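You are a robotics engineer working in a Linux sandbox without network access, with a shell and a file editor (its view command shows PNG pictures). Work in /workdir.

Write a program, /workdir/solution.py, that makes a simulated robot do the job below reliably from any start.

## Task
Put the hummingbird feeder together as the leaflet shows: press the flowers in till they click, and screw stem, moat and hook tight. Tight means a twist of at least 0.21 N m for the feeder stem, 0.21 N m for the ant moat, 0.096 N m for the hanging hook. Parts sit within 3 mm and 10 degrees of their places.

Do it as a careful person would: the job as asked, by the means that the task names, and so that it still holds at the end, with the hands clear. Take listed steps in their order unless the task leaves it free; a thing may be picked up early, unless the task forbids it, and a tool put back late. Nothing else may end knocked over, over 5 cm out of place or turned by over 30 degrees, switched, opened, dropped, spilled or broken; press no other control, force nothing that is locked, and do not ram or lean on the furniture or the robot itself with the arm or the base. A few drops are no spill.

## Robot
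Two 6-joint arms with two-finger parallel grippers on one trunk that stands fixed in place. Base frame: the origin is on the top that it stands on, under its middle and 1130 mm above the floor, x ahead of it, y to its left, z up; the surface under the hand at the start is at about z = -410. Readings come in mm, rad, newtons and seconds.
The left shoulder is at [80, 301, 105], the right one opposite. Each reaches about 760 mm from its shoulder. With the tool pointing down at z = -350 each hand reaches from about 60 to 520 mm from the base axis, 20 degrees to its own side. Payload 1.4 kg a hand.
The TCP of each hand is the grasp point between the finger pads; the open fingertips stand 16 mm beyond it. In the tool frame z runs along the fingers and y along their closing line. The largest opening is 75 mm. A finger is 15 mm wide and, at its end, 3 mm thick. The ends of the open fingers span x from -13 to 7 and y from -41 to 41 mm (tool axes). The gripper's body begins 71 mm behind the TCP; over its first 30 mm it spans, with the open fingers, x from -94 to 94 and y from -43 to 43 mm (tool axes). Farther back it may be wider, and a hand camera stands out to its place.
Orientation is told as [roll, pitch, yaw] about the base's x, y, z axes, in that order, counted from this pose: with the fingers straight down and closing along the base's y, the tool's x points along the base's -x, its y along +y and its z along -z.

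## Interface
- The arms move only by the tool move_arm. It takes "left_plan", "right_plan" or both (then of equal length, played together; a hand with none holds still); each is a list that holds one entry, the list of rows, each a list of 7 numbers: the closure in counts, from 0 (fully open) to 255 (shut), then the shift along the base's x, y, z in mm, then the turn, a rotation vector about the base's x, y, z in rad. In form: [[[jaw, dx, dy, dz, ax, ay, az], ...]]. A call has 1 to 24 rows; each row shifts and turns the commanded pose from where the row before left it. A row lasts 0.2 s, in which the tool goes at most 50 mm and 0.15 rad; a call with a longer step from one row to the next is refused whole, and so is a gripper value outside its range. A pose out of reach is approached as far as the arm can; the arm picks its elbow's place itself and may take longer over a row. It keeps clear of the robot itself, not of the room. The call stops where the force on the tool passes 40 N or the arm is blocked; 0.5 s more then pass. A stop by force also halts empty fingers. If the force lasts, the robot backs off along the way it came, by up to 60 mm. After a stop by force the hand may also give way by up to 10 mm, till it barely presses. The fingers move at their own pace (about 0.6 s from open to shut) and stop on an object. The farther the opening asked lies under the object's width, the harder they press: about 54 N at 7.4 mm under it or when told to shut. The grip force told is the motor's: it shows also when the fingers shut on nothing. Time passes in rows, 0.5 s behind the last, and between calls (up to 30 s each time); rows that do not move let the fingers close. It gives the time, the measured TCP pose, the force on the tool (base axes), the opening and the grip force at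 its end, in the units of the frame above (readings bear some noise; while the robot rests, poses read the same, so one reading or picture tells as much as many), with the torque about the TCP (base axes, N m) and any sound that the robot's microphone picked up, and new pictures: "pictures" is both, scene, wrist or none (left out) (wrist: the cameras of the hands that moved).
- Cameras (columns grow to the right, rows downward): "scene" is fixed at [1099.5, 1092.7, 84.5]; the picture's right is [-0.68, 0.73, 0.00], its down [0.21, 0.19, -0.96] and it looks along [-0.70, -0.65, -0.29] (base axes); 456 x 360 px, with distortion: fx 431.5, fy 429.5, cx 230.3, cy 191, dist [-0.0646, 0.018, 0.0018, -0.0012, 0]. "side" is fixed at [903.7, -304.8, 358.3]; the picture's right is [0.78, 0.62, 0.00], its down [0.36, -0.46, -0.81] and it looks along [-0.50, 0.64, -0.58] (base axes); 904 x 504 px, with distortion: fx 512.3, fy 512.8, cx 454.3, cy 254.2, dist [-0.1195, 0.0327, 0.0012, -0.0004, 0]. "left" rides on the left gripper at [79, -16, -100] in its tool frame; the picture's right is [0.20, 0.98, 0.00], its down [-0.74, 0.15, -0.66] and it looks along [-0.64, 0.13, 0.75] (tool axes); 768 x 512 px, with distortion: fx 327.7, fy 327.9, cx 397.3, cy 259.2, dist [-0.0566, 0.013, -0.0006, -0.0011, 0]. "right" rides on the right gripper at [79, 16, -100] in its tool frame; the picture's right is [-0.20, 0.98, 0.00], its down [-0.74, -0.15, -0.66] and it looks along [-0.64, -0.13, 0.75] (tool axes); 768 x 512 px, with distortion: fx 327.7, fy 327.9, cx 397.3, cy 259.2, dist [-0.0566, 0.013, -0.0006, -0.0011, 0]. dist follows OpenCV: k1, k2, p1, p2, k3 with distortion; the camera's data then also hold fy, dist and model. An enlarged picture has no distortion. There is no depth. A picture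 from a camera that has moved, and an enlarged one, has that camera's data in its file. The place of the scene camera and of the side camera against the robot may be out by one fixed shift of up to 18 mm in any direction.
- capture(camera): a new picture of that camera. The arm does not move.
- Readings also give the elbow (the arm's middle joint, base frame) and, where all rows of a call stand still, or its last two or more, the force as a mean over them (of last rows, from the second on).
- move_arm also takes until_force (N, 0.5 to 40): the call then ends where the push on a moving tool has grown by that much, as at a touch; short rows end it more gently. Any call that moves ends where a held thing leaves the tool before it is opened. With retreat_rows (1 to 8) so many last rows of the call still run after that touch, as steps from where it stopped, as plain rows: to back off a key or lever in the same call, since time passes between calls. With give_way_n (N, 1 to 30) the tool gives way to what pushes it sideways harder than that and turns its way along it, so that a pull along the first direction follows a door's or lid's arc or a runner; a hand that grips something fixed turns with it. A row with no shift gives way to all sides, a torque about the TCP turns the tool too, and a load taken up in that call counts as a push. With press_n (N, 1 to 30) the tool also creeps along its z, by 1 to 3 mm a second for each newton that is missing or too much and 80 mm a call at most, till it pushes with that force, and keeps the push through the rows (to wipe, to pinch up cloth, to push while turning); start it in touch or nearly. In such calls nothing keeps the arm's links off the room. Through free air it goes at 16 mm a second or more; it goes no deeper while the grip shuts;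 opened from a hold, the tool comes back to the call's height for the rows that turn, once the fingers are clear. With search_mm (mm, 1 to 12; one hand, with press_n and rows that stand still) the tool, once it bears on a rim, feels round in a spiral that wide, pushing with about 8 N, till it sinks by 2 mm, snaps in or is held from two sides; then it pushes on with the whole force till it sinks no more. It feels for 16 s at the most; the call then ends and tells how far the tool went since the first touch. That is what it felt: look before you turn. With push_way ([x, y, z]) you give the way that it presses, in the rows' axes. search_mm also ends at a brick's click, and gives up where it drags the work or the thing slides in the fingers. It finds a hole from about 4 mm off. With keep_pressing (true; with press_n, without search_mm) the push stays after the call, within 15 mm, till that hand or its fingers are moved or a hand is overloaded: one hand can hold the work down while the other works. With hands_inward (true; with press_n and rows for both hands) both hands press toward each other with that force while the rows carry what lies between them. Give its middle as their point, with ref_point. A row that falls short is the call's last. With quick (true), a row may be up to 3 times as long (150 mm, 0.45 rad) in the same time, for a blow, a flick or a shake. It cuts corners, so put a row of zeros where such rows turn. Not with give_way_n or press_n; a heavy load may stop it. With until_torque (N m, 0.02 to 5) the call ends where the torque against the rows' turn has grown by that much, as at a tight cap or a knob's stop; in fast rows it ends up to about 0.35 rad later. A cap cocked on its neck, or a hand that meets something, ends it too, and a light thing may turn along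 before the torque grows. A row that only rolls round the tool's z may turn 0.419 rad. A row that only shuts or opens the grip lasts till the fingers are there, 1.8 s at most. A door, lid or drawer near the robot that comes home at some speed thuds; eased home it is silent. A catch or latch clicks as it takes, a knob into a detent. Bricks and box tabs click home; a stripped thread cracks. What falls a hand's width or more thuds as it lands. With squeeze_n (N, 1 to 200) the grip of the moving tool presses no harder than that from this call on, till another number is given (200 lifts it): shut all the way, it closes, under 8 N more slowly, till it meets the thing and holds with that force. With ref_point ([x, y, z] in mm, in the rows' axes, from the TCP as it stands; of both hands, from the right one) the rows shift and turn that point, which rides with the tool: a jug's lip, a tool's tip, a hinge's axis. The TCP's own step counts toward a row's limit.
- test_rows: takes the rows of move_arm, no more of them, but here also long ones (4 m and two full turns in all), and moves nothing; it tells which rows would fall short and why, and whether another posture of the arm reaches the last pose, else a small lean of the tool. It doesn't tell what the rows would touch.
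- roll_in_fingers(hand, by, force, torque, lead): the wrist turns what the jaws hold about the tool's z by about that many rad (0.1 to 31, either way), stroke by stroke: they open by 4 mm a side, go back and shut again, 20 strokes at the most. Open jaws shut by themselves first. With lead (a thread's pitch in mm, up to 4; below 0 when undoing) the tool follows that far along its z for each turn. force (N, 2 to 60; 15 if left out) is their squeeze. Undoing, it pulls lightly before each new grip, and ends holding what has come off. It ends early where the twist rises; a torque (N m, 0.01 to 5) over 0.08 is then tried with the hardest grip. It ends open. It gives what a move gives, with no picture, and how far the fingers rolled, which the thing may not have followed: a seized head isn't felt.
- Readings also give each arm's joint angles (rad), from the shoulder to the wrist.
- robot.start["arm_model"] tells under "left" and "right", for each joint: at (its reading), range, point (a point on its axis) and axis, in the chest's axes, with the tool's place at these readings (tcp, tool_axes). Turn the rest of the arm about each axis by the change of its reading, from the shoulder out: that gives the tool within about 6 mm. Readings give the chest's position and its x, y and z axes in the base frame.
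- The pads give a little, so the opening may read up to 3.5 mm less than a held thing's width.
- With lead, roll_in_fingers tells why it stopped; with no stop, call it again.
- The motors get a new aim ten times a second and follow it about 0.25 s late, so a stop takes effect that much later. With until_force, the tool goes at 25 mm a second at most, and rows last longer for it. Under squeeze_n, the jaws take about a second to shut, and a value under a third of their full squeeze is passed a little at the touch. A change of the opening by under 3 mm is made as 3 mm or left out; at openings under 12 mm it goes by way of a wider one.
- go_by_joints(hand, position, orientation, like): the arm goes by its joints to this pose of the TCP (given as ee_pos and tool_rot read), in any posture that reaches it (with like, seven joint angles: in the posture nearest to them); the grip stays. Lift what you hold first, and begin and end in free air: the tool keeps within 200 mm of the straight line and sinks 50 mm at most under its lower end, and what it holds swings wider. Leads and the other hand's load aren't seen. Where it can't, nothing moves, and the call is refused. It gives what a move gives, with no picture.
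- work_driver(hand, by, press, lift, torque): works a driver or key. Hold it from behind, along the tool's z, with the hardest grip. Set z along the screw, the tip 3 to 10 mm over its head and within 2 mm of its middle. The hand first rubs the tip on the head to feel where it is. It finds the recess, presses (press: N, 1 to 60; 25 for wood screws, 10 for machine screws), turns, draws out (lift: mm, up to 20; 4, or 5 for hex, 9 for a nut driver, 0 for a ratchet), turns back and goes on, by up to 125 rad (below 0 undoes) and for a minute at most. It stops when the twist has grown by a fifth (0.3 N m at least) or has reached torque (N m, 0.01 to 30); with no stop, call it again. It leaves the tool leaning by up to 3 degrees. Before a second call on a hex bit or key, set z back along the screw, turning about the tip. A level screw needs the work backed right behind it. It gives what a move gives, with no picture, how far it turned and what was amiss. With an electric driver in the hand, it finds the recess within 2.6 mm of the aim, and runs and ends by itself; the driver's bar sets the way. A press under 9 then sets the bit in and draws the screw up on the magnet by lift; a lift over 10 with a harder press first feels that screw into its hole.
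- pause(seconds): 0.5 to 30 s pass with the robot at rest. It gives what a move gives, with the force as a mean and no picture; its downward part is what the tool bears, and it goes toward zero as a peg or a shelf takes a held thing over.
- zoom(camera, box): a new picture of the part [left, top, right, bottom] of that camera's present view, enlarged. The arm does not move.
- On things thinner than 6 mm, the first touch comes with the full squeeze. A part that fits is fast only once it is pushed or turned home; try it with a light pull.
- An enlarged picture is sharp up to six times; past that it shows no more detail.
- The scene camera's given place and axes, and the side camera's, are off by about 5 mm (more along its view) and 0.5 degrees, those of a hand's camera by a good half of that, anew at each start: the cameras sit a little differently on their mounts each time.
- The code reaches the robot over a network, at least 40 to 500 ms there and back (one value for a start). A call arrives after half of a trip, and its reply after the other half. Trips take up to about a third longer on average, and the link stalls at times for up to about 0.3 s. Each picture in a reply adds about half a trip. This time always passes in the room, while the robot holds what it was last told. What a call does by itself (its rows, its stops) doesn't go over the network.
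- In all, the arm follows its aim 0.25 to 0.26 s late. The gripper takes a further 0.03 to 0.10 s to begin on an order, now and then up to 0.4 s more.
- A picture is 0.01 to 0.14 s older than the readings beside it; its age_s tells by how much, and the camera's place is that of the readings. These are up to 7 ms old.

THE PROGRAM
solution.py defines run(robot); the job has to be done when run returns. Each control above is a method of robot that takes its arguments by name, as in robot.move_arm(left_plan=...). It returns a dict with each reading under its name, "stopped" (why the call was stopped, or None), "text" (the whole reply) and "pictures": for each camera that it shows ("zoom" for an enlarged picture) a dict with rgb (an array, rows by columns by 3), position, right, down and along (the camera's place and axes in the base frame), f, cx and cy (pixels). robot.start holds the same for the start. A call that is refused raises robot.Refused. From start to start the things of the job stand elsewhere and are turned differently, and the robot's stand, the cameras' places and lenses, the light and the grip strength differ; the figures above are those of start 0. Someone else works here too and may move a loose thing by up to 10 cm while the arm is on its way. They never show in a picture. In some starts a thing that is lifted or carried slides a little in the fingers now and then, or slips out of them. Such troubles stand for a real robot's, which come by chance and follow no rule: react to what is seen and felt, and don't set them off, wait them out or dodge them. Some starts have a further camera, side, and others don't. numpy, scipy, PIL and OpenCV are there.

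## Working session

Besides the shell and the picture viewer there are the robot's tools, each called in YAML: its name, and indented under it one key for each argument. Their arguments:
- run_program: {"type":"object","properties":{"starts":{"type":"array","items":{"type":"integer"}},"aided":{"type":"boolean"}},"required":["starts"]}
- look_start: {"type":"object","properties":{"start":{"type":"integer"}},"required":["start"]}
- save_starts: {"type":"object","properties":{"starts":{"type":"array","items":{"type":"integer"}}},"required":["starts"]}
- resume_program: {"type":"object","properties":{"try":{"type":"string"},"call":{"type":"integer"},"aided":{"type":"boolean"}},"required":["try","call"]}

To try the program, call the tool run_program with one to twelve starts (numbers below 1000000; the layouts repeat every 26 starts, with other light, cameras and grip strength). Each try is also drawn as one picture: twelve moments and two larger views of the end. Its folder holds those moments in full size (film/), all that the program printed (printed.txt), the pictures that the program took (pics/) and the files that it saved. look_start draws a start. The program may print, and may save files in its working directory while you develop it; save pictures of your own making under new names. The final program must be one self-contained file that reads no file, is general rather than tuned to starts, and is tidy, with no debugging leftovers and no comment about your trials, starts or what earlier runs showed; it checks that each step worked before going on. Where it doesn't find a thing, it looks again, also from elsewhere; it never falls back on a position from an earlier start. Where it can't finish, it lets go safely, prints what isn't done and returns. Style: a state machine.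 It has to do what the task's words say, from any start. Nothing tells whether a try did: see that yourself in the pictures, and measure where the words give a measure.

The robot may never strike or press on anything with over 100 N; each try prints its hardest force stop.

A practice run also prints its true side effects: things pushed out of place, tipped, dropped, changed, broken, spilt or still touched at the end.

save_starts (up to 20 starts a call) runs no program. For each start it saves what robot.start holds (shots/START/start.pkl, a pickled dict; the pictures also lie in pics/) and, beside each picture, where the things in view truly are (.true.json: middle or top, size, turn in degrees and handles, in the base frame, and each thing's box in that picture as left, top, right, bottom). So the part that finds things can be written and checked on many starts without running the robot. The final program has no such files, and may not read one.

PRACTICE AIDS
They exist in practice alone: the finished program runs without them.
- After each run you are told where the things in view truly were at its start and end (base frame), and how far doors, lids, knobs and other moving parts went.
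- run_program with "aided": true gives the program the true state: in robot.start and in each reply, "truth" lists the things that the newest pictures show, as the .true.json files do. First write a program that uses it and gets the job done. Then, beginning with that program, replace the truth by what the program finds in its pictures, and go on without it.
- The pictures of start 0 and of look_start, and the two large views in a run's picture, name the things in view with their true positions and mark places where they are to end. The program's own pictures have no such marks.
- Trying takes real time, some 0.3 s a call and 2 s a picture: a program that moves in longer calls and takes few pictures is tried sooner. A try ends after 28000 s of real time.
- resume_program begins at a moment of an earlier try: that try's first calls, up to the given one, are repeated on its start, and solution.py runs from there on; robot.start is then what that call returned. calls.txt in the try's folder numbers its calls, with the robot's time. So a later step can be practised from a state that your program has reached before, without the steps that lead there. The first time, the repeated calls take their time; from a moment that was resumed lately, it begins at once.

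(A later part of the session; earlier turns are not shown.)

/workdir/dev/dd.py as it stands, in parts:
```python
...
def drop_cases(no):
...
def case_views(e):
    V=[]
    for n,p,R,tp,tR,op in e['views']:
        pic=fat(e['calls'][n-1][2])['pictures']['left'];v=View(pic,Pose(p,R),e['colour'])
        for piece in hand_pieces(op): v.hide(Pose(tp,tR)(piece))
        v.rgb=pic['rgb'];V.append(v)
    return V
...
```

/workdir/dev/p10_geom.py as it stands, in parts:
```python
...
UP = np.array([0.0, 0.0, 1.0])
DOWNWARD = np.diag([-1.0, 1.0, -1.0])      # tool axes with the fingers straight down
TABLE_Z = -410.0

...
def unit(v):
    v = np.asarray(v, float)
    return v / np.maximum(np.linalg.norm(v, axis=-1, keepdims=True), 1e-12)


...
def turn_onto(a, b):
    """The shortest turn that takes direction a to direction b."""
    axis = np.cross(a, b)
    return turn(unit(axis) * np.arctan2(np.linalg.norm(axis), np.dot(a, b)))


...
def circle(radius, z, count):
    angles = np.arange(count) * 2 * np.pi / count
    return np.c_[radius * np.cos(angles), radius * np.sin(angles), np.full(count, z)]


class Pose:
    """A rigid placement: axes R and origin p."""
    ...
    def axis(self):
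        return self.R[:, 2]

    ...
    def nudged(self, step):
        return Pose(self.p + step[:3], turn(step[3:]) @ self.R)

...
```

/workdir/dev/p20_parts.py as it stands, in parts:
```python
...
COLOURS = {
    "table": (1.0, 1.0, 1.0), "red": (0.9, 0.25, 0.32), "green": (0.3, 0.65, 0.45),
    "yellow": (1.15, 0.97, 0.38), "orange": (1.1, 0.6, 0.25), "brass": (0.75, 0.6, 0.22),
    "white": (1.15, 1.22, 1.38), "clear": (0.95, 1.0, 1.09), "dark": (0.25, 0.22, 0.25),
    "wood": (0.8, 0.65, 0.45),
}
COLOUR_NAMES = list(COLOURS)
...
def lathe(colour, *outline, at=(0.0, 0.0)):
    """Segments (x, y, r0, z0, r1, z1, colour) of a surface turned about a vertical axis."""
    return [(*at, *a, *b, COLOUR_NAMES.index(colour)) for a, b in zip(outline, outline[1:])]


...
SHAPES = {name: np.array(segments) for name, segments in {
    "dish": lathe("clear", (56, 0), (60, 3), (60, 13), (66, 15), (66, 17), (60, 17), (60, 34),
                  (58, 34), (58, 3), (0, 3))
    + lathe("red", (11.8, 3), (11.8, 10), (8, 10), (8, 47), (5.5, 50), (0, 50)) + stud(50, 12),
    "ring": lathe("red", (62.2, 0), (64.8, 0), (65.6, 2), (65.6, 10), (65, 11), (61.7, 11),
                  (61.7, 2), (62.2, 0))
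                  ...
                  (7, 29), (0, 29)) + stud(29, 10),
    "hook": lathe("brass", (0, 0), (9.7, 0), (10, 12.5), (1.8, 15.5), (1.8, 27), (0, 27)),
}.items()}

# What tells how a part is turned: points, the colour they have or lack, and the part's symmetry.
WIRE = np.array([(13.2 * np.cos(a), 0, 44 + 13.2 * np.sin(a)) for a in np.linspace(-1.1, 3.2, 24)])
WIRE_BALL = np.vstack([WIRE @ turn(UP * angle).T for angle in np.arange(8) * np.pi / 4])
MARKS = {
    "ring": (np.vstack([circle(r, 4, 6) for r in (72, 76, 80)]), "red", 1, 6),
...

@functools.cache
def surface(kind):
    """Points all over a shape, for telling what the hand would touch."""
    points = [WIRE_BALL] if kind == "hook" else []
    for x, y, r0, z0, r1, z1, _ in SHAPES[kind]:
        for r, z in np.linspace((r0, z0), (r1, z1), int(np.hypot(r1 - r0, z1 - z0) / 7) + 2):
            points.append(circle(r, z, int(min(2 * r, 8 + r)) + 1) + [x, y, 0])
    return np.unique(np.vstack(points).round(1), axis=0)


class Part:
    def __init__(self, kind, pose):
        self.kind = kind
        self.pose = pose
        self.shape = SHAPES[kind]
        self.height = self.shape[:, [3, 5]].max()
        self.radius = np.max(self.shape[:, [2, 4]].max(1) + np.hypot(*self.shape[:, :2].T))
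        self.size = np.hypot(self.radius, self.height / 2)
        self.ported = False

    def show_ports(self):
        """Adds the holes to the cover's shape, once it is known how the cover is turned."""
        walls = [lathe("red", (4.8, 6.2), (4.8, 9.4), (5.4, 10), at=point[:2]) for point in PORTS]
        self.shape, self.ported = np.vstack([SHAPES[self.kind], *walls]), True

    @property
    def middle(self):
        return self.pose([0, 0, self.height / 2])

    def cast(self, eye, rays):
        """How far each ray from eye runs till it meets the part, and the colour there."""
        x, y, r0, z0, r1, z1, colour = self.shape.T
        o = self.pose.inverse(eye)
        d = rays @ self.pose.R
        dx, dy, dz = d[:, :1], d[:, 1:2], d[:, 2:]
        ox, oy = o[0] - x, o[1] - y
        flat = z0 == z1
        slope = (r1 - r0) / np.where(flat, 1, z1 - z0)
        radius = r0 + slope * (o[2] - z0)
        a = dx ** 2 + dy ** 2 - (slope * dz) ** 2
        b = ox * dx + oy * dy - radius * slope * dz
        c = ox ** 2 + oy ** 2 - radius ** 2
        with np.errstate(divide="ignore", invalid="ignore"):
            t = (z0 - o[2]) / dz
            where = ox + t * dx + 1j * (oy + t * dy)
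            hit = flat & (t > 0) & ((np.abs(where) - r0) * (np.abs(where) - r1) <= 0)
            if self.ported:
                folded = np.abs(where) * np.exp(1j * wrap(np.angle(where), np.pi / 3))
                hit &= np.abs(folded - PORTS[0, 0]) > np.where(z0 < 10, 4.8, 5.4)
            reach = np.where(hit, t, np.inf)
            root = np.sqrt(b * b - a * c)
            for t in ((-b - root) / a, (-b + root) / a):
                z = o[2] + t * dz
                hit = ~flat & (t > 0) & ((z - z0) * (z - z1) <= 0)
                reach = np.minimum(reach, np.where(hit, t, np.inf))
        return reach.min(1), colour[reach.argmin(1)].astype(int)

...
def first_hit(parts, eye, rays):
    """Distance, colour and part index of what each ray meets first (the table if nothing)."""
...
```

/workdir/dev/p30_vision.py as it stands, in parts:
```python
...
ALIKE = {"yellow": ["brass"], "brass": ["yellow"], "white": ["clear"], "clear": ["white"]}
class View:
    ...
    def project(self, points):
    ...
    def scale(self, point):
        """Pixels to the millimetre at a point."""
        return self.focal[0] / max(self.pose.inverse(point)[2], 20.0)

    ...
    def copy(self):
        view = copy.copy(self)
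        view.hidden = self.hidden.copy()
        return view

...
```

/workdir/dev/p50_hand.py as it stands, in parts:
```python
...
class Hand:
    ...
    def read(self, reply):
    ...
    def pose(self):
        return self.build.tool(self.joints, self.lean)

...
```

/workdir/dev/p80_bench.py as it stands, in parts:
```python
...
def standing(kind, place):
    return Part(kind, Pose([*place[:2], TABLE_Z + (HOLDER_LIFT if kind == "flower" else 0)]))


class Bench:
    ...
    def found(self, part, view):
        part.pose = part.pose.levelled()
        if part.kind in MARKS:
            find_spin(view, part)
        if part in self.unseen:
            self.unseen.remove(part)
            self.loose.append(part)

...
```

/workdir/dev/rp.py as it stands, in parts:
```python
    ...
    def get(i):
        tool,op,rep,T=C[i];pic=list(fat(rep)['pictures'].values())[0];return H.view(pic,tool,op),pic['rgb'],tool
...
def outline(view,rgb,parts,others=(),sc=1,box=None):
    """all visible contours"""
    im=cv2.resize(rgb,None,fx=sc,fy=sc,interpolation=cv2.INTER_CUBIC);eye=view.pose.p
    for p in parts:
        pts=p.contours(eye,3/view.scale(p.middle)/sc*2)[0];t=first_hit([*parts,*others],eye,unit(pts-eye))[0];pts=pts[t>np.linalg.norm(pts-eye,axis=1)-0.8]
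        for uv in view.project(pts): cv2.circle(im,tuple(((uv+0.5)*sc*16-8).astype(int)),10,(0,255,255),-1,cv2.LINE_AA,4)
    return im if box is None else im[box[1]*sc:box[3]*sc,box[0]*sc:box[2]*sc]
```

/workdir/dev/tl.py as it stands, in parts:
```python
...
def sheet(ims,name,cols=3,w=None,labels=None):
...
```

View /workdir/pics/s1.png

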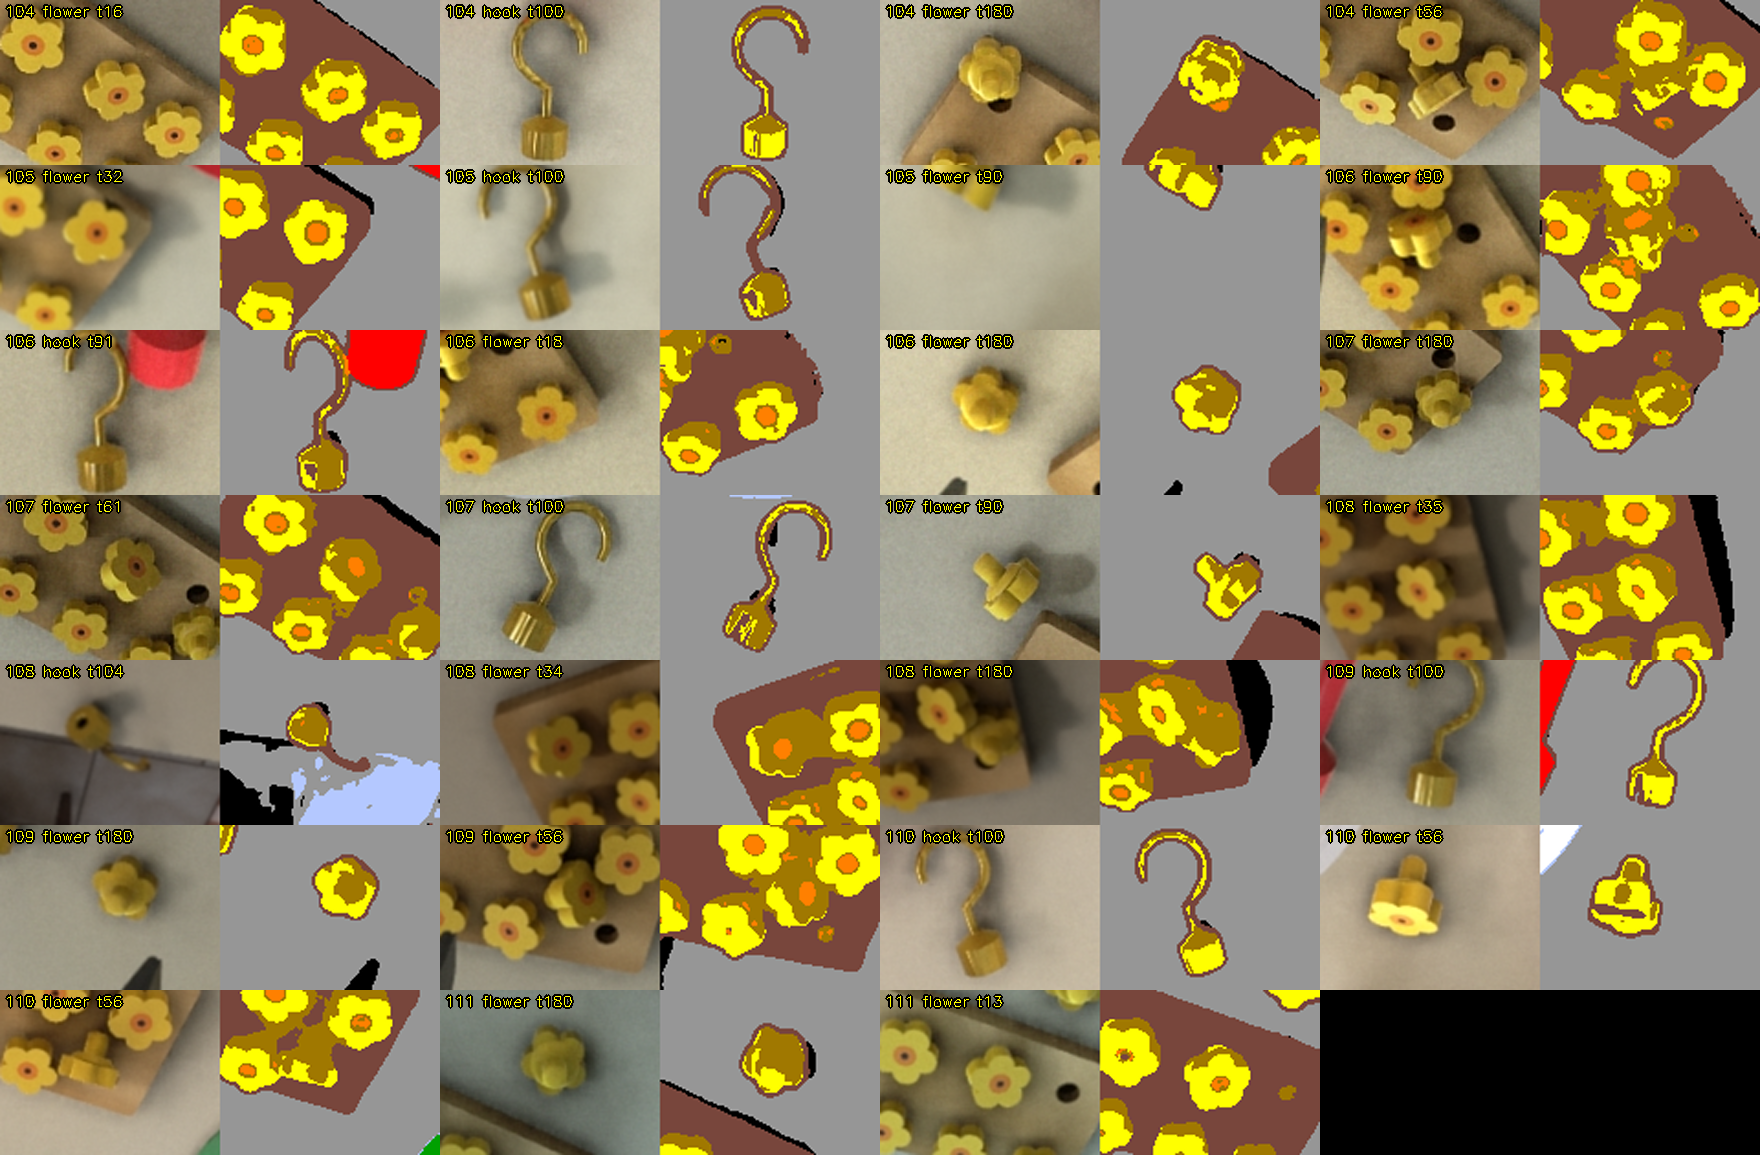

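```bash
cd /workdir/dev; mkdir -p old/v24; cp p[0-9][0-9]_*.py old/v24/; python - <<'E'
import re
s=open('p20_parts.py').read()
s=s.replace('''    "hook": lathe("brass", (0, 0), (9.7, 0), (10, 12.5), (1.8, 15.5), (1.8, 27), (0, 27)),
''','''    "hook": lathe("brass", (0, 0), (9.7, 0), (10, 12.5), (1.8, 15.5), (1.8, 27), (0, 27)),
    "socket": lathe("wood", (24, 0), (24, 14), (0, 14)),      # the holder round one flower
''')
s=s.replace('''@functools.cache
def surface(kind):
    """Points all over a shape, for telling what the hand would touch."""
    points = [WIRE_BALL] if kind == "hook" else []
    for x, y, r0, z0, r1, z1, _ in SHAPES[kind]:
        for r, z in np.linspace((r0, z0), (r1, z1), int(np.hypot(r1 - r0, z1 - z0) / 7) + 2):
            points.append(circle(r, z, int(min(2 * r, 8 + r)) + 1) + [x, y, 0])
    return np.unique(np.vstack(points).round(1), axis=0)
''','''@functools.cache
def surface(kind):
    """Points all over a shape."""
    points = [WIRE] if kind == "hook" else []
    for x, y, r0, z0, r1, z1, _ in SHAPES[kind]:
        for r, z in np.linspace((r0, z0), (r1, z1), int(np.hypot(r1 - r0, z1 - z0) / 7) + 2):
            points.append(circle(r, z, int(min(2 * r, 8 + r)) + 1) + [x, y, 0])
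    return np.unique(np.vstack(points).round(1), axis=0)


def spread_out(points, count):
    """So many of the points, each as far as can be from those before."""
    chosen, gaps = [], np.linalg.norm(points - points.mean(0), axis=1)
    for _ in range(count):
        chosen.append(points[gaps.argmax()])
        gaps = np.minimum(gaps, np.linalg.norm(points - chosen[-1], axis=1))
    return np.array(chosen)
''')
s=s.replace('''    def cast(self, eye, rays):''','''    @property
    def upright(self):
        return self.pose.axis[2] > np.cos(0.17)

    @property
    def lowest(self):
        return self.pose(surface(self.kind))[:, 2].min()

    def cast(self, eye, rays):''')
open('p20_parts.py','w').write(s)
E
cat > p35_tumbled.py <<'E'

# ---------------------------------------------------------------- finding what has fallen

def unexplained(view, part, known):
    """A map of the view: 1 where it has the part's colours and nothing known accounts for them,
    -1 where it has others, 0 where it cannot tell."""
    names = [COLOUR_NAMES[int(colour)] for colour in part.shape[:, 6]]
    own = np.isin(COLOUR_NAMES, sum((ALIKE.get(name, []) for name in names), names))
    grid = np.moveaxis(np.mgrid[1:view.size[1]:2, 1:view.size[0]:2][::-1], 0, -1)
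    reach, colour, _ = first_hit(known, view.pose.p, view.rays(grid))
    explained, covered = (
        cv2.dilate(cv2.resize(np.uint8(flags.reshape(grid.shape[:2])), view.size), np.ones((5, 5))) > 0
        for flags in (own[colour], np.isfinite(reach)))
    level = np.where(own[view.nearest], 1, np.where(covered, -0.3, -1)).astype(np.float32)
    level[(explained & (level > 0)) | (view.hidden > 0)] = 0
    return level


def locate(views, part, known, top):
    """Seeks a part that lies in any pose below top, by its outline in several views."""
    random = np.random.default_rng(len(views))
    levels = [unexplained(view, part, known) for view in views]
    cloud = spread_out(surface(part.kind), 120) - UP * part.height / 2

    def support(points, blur):
        total = 0
        for view, level in zip(views, levels):
            smooth = cv2.GaussianBlur(level, (0, 0), blur)
            pixels = view.project(points).astype(np.float32)
            total += cv2.remap(smooth, pixels, None, cv2.INTER_LINEAR).mean(1)
        return total - 0.1 * np.maximum(0, TABLE_Z - 1 - points[..., 2].min(1))

    def placed(middles, turns, points):
        return middles[:, None] + points @ turns.as_matrix().transpose(0, 2, 1)

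    seeds = []
    for view, level in zip(views, levels):
        pixels = np.argwhere(level > 0)[:, ::-1]
        if len(pixels):
            rays = view.rays(random.choice(pixels, 30000 // len(views)))
            heights = TABLE_Z + (top - TABLE_Z) * random.random(len(rays)) ** 2
            seeds.append(view.pose.p + rays * ((heights - view.pose.p[2]) / rays[:, 2])[:, None])
    seeds = np.vstack([*seeds, part.middle])
    seeds = seeds[np.all((seeds[:, :2] > TABLE[0]) & (seeds[:, :2] < TABLE[1]), 1)]
    seeds = seeds[np.argsort(-support(seeds[:, None], 2))[:len(seeds) // 5 + 1]]
    turns = Rotation.random(30000, random)
    middles = random.choice(seeds, len(turns)) - turns.apply(random.choice(cloud, len(turns)) * 0.8)
    for count, points, blur, stride in ((800, 20, 5, 6), (200, 40, 3, 3), (40, 120, 1.5, 1.5), (8, 120, 1, 0.7)):
        scores = support(placed(middles, turns, cloud[:points]), blur)
        best = np.argsort(-scores)[:count]
        middles, turns, scores = middles[best], turns[best], scores[best]
        for _ in range(40):
            steps = random.normal(size=(count, 6)) * stride * random.random((count, 1))
            new = middles + steps[:, :3], Rotation.from_rotvec(2 * steps[:, 3:] / part.size) * turns
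            trial = support(placed(*new, cloud[:points]), blur)
            better = trial > scores
            middles[better], scores[better] = new[0][better], trial[better]
            turns = Rotation.from_quat(np.where(better[:, None], new[1].as_quat(), turns.as_quat()))
    best = scores.argmax()
    part.pose = Pose(middles[best], turns[best].as_matrix()) @ Pose(-UP * part.height / 2)
    return scores[best]
E
sed -i 's/^TABLE_Z = -410.0/TABLE_Z = -410.0\nTABLE = np.array([(215, -200), (640, 950)])    # corners of the area in which parts may be/' p10_geom.py
cat > lt.py <<'E'
from dd import *
import sys,time
C=drop_cases(24);ims=[];L=[]
kinds=sys.argv[1].split(',')
for e in C:
    if e['true'] and e['kind'] in kinds and (e['true']['tilt']>5 or len(sys.argv)>2):
        V=case_views(e);known=[Part(k,Pose(p,R)) for k,p,R in e['known']]
        p=standing(e['kind'],e['at']);t=time.time();sc=locate(V,p,known,TABLE_Z+70)
        tl=np.degrees(np.arccos(p.pose.axis[2]))
        print(e['run'][-3:],e['kind'],len(V),'score %.2f'%sc,'tilt %.0f/%.0f'%(tl,e['true']['tilt']),'d',(p.middle-e['true']['centre'])[:2].round(),'low %.1f'%(p.lowest+410),'%.1fs'%(time.time()-t))
        v=V[len(V)//2];im=outline(v,v.rgb,[p],(),3);w=int(max(45,p.size*2.2));u=np.clip(v.project(p.middle),[w,w],[768-w,512-w]).astype(int)*3
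        if p.kind=='hook':
            for uv in v.project(p.pose(WIRE)): cv2.circle(im,tuple((uv*3+1).astype(int)),1,(0,255,255),-1)
        ims.append(im[u[1]-3*w:u[1]+3*w,u[0]-3*w:u[0]+3*w]);L.append('%s t%d/%d %.2f'%(e['run'][-3:],tl,e['true']['tilt'],sc))
sheet(ims,'s1',7,260,L)
E
python lt.py flower,hook,stem,moat
```

```text
104 flower 3 score 2.98 tilt 83/16 d [ 222. -184.] low 43.6 1.4s
104 stem 3 score 1.61 tilt 117/92 d [ -7. 186.] low -3.1 1.6s
104 hook 3 score 2.68 tilt 62/100 d [-40. 186.] low -0.8 2.5s
104 flower 3 score 3.00 tilt 103/180 d [ 204. -191.] low 36.1 1.9s
104 moat 3 score 2.03 tilt 61/90 d [12. -7.] low -0.7 2.2s
104 flower 3 score 2.93 tilt 56/56 d [-6.  2.] low 2.8 1.4s
105 flower 3 score 2.13 tilt 102/32 d [  0. -12.] low 2.9 1.3s
105 hook 3 score 2.19 tilt 42/100 d [-60. 100.] low 7.5 1.8s
105 flower 3 score 2.49 tilt 12/90 d [51. 87.] low 1.9 1.6s
106 flower 3 score 2.25 tilt 82/90 d [-20. -21.] low 13.0 1.5s
106 stem 3 score 1.45 tilt 66/65 d [ 2. -4.] low -0.5 3.5s
106 hook 3 score 2.38 tilt 113/91 d [-14. 189.] low -1.1 1.7s
106 flower 3 score 2.96 tilt 116/18 d [-18. -75.] low 7.2 1.5s
106 flower 3 score 2.82 tilt 89/180 d [-36.  73.] low 6.3 1.3s
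107 flower 3 score 2.49 tilt 94/180 d [ 187. -221.] low 3.4 1.8s
107 flower 3 score 2.69 tilt 54/61 d [ 170. -197.] low 40.4 1.4s
107 hook 3 score 1.62 tilt 62/100 d [ 39. 197.] low 0.9 1.6s
107 flower 3 score 2.52 tilt 68/90 d [ 197. -170.] low 32.4 1.5s
108 flower 3 score 3.00 tilt 62/35 d [ 177. -205.] low 38.9 1.8s
108 hook 3 score 2.61 tilt 101/104 d [-137.  148.] low 3.0 1.6s
108 flower 3 score 2.80 tilt 86/34 d [ 184. -204.] low 23.4 1.6s
108 flower 3 score 3.00 tilt 66/180 d [ 173. -212.] low 25.8 1.5s
109 stem 3 score 1.53 tilt 120/74 d [-16. 227.] low -2.2 1.4s
109 hook 3 score 2.64 tilt 111/100 d [-17. 173.] low -0.7 1.4s
109 flower 3 score 2.45 tilt 69/180 d [ 181. -151.] low 4.9 1.3s
109 moat 3 score 2.46 tilt 55/149 d [-4.  2.] low -1.2 1.3s
109 flower 3 score 2.93 tilt 118/56 d [-18. -11.] low 9.9 1.4s
110 stem 3 score 1.22 tilt 92/92 d [  1. -13.] low 0.7 1.5s
110 hook 3 score 2.65 tilt 108/100 d [-54. 174.] low -0.1 1.6s
110 flower 3 score 2.99 tilt 41/56 d [ 275. -214.] low 15.5 1.5s
110 flower 3 score 2.99 tilt 57/56 d [ 200. -234.] low 5.1 1.6s
111 flower 3 score 2.92 tilt 131/180 d [ 249. -192.] low -0.9 1.7s
111 flower 3 score 3.00 tilt 54/13 d [ 173. -212.] low 29.6 2.0s
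111 stem 3 score 1.25 tilt 63/65 d [ 2. -1.] low -1.1 1.4s
```

View /workdir/pics/s1.png

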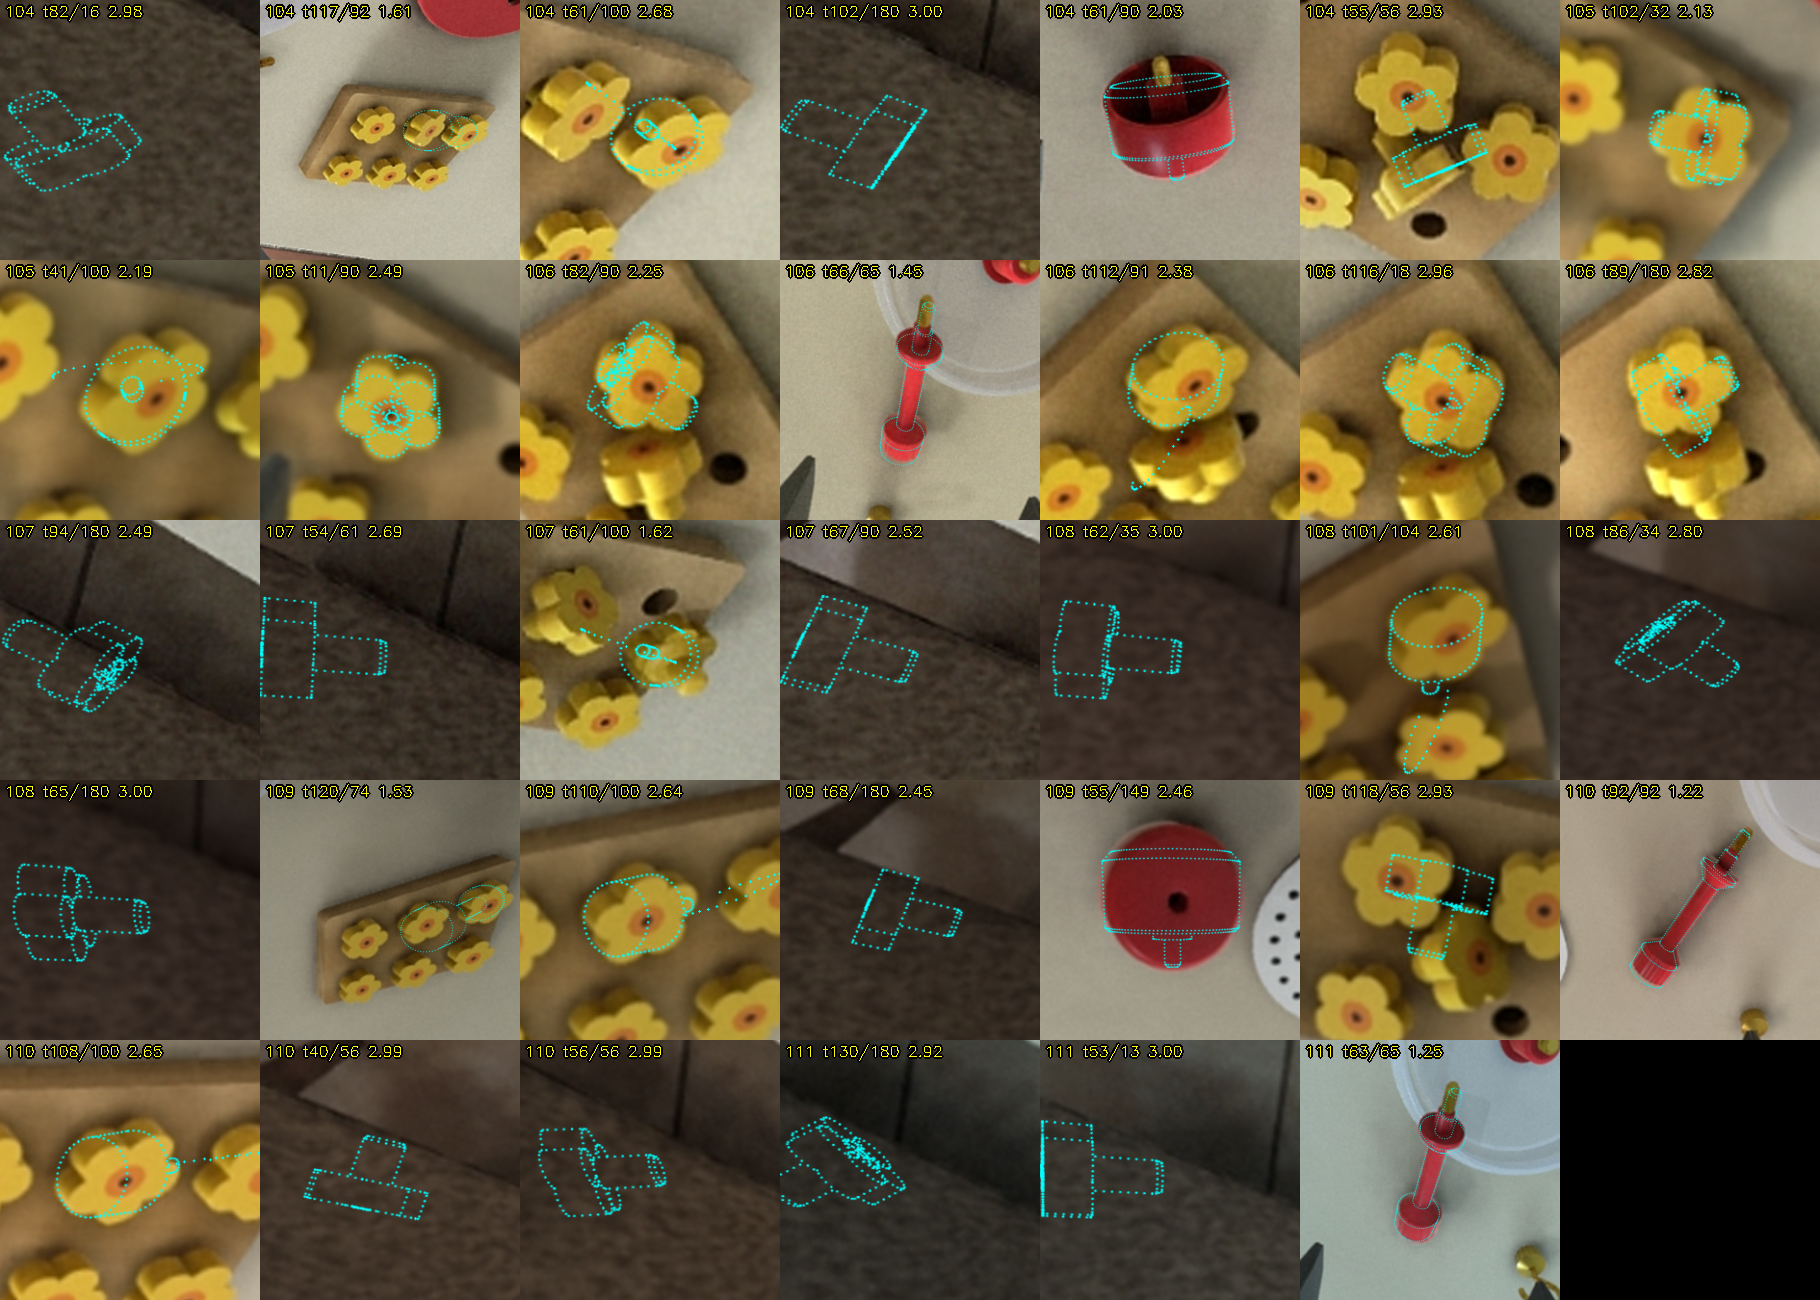

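```bash
cd /workdir/dev; python - <<'E'
s=open('p20_parts.py').read()
a=s.index('def spread_out');b=s.index('class Part:')
s=s[:a]+s[b:]
s=s.replace('''    points = [WIRE] if kind == "hook" else []''','''    points = [WIRE_BALL] if kind == "hook" else []''')
s=s.replace('''MARKS = {''','''WIRE_BEADS = np.vstack([lathe("brass", (0, z - 2.3), (2.3, z), (0, z + 2.3), at=(x, 0))
                        for x, _, z in WIRE])
MARKS = {''')
open('p20_parts.py','w').write(s)
E
cat > p35_tumbled.py <<'E'

# ---------------------------------------------------------------- finding what has fallen

def unexplained(view, colours, known):
    """A map of the view: 1 where it has one of some colours and nothing known accounts for that,
    -1 where it has another, 0 where it cannot tell."""
    own = np.isin(COLOUR_NAMES, sum((ALIKE.get(name, []) for name in colours), colours))
    grid = np.moveaxis(np.mgrid[1:view.size[1]:3, 1:view.size[0]:3][::-1], 0, -1)
    reach, colour, _ = first_hit(known, view.pose.p, view.rays(grid))
    explained, covered = (
        cv2.dilate(cv2.resize(np.uint8(flags.reshape(grid.shape[:2])), view.size), np.ones((5, 5))) > 0
        for flags in (own[colour], np.isfinite(reach)))
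    level = np.where(own[view.nearest], 1, np.where(covered, -0.3, -1)).astype(np.float32)
    level[(explained & (level > 0)) | (view.hidden > 0)] = 0
    return level


def blurred_at(level, view, points, blur):
    smooth = cv2.GaussianBlur(level, (0, 0), blur)
    return cv2.remap(smooth, view.project(points).astype(np.float32), None, cv2.INTER_LINEAR)


def tumble(views, maps, part, centre):
    """Tries the part in all poses about a centre; leaves it in the best and tells its agreement."""
    random = np.random.default_rng(0)
    model = copy.copy(part)
    if part.kind == "hook":
        model.shape = np.vstack([part.shape, WIRE_BEADS])
    grid = np.moveaxis(np.mgrid[-1:1:44j, -1:1:44j], 0, -1) * (1.3 * part.size + 4)
    screens = []
    for view, levels in zip(views, maps):
        points = centre + grid @ turn_onto(UP, unit(centre - view.pose.p))[:, :2].T
        gains = np.zeros((len(COLOURS), 44 * 44))
        for name, level in levels.items():
            gains[COLOUR_NAMES.index(name)] = blurred_at(level, view, points, 0.8 * view.scale(centre)).ravel()
        screens.append((view.pose.p, unit(points - view.pose.p).reshape(-1, 3), gains))

    def rate(pose):
        model.pose = pose @ Pose(-balance)
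        gain = area = 0
        for eye, rays, gains in screens:
            reach, colour, _ = first_hit([model], eye, rays)
            hit = np.flatnonzero(np.isfinite(reach))
            gain, area = gain + gains[colour[hit], hit].sum(), area + len(hit)
        return gain - 0.01 * area * max(0, TABLE_Z - 1 - model.lowest) ** 2, gain / (area + 1), pose

    balance = surface(part.kind).mean(0) * (0.45 if part.kind == "hook" else 1)
    trials = [rate(Pose(centre, R)) for R in Rotation.random(250, random).as_matrix()]
    for count, steps, stride in ((14, 25, 0.25), (5, 60, 0.14), (2, 120, 0.06)):
        trials = sorted(trials, key=lambda trial: -trial[0])[:count]
        for index in list(range(count)) * steps:
            step = random.normal(size=6) * stride * random.random() * np.repeat([part.size / 2, 1.5], 3)
            trials[index] = max(trials[index], rate(trials[index][2].nudged(step)), key=lambda trial: trial[0])
    _, agreement, pose = max(trials, key=lambda trial: trial[0])
    part.pose = pose @ Pose(-balance)
    return agreement


def locate(views, part, known, top):
    """Seeks a part that lies in any pose below top; tells whether it is found."""
    main, *minor = TINTS[part.kind]
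    maps = []
    for view in views:
        level = unexplained(view, [main, *minor], known)
        maps.append({main: level, **{name: level + 3 * np.maximum(0, unexplained(view, [name], known))
                                    for name in minor}})
    (x0, y0), (x1, y1) = TABLE
    points = np.moveaxis(np.mgrid[x0:x1:4, y0:y1:4, TABLE_Z + 6:top:4], 0, -1)
    points = points.reshape(len(points), -1, 3)
    votes = 0
    for view, known_too in zip(views, maps):
        level = np.maximum(0, unexplained(view, [main], known))
        votes += np.sqrt(blurred_at(level, view, points, 0.4 * part.size * view.scale(part.pose.p)))
    votes -= np.linalg.norm(points - part.pose.p, axis=-1) / 1000
    centre = points.reshape(-1, 3)[votes.argmax()]
    return tumble(views, maps, part, centre)
TINTS = {"flower": ["yellow", "orange"], "stem": ["red", "brass"], "moat": ["red", "brass"], "hook": ["brass"],
         "ring": ["red"], "cover": ["red"], "guard": ["white"], "shade": ["green"]}
E
cat > lt.py <<'E'
from dd import *
import sys,time,os
C=drop_cases(24);ims=[];L=[];found={}
kinds=sys.argv[1].split(',')
for e in C:
    if not e['true']: continue
    V=case_views(e);known=[Part(k,Pose(p,R)) for k,p,R in e['known']]+found.setdefault(e['run'],[])
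    p=standing(e['kind'],e['at'])
    if e['kind'] not in ('flower','hook','stem','moat'): continue
    t=time.time();sc=locate(V,p,known,TABLE_Z+50);found[e['run']].append(p)
    if e['kind'] in kinds and (e['true']['tilt']>5 or len(sys.argv)>2):
        tl=np.degrees(np.arccos(p.pose.axis[2]))
        print(e['run'][-3:],e['kind'],len(V),'score %.2f'%sc,'tilt %.0f/%.0f'%(tl,e['true']['tilt']),'d',(p.middle-e['true']['centre'])[:2].round(),'low %.1f'%(p.lowest+410),'%.1fs'%(time.time()-t),flush=True)
        v=V[len(V)//2];im=outline(v,v.rgb,[p],(),3);w=int(max(45,p.size*2.2));u=np.clip(v.project(p.middle),[w,w],[768-w,512-w]).astype(int)*3
        if p.kind=='hook':
            for uv in v.project(p.pose(WIRE)): cv2.circle(im,tuple((uv*3+1).astype(int)),1,(0,255,255),-1)
        ims.append(im[u[1]-3*w:u[1]+3*w,u[0]-3*w:u[0]+3*w]);L.append('%s t%d/%d %.2f'%(e['run'][-3:],tl,e['true']['tilt'],sc))
sheet(ims,'s1',7,260,L)
E
time python lt.py flower,hook,stem,moat
```

```text
104 flower 3 score 0.89 tilt 8/16 d [1. 2.] low 0.0 2.8s
104 stem 3 score 0.35 tilt 106/92 d [-6. -3.] low 4.0 2.8s
104 hook 3 score 0.28 tilt 60/100 d [26.  7.] low -1.2 5.5s
104 flower 3 score 0.57 tilt 165/180 d [ 2. -1.] low 5.3 2.9s
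104 moat 3 score 0.64 tilt 22/90 d [ 9. -6.] low 6.1 4.1s
104 flower 3 score 0.57 tilt 80/56 d [ 2. -2.] low 6.1 3.2s
105 flower 3 score 0.88 tilt 17/32 d [-2. -8.] low 2.4 3.3s
105 hook 3 score 0.78 tilt 75/100 d [-21.  72.] low 9.5 6.1s
105 flower 3 score 0.46 tilt 87/90 d [-0. -9.] low -0.9 3.5s
106 flower 3 score 0.55 tilt 153/90 d [ 3. -9.] low 14.3 3.1s
106 stem 3 score 0.77 tilt 65/65 d [-1. -5.] low 1.5 2.7s
106 hook 3 score 0.15 tilt 86/91 d [21. -5.] low -1.2 6.2s
106 flower 3 score 1.08 tilt 23/18 d [-0. -6.] low 6.7 3.0s
106 flower 3 score 0.68 tilt 177/180 d [ 1. -4.] low -0.6 2.5s
107 flower 3 score 0.83 tilt 172/180 d [-3.  0.] low 8.0 2.6s
107 flower 3 score 0.88 tilt 51/61 d [-2.  5.] low 4.5 2.6s
107 hook 3 score 0.17 tilt 77/100 d [22. -7.] low 0.2 4.8s
107 flower 3 score 0.59 tilt 95/90 d [-2.  1.] low -0.5 3.0s
108 flower 3 score 0.83 tilt 18/35 d [ 4. -0.] low 1.6 2.8s
108 hook 3 score 0.41 tilt 72/104 d [-9. -9.] low -0.2 4.2s
108 flower 3 score 0.96 tilt 30/34 d [1. 3.] low 3.5 3.9s
108 flower 3 score 0.79 tilt 176/180 d [2. 1.] low 7.2 2.4s
109 stem 3 score 0.56 tilt 76/74 d [-9.  1.] low 6.5 2.4s
109 hook 3 score 0.08 tilt 89/100 d [9. 3.] low -1.5 5.5s
109 flower 3 score 0.65 tilt 180/180 d [-8.  1.] low -0.8 3.5s
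109 moat 3 score 0.81 tilt 24/149 d [-7.  2.] low 8.4 2.3s
109 flower 3 score 0.49 tilt 172/56 d [-12.   2.] low 17.6 2.7s
110 stem 3 score 0.33 tilt 93/92 d [ 14. -19.] low 1.9 3.3s
110 hook 3 score 0.28 tilt 75/100 d [18. -5.] low -1.1 6.2s
110 flower 3 score 0.54 tilt 61/56 d [ -0. -10.] low -1.1 2.9s
110 flower 3 score 0.75 tilt 86/56 d [ -2. -13.] low 6.8 3.0s
111 flower 3 score 0.71 tilt 176/180 d [-2. -1.] low -1.4 2.9s
111 flower 3 score 0.90 tilt 18/13 d [-0.  1.] low 3.6 2.7s
111 stem 3 score 0.66 tilt 66/65 d [-1. -1.] low 3.0 2.5s
real	3m11.975s
user	2m46.253s
sys	0m3.666s
```

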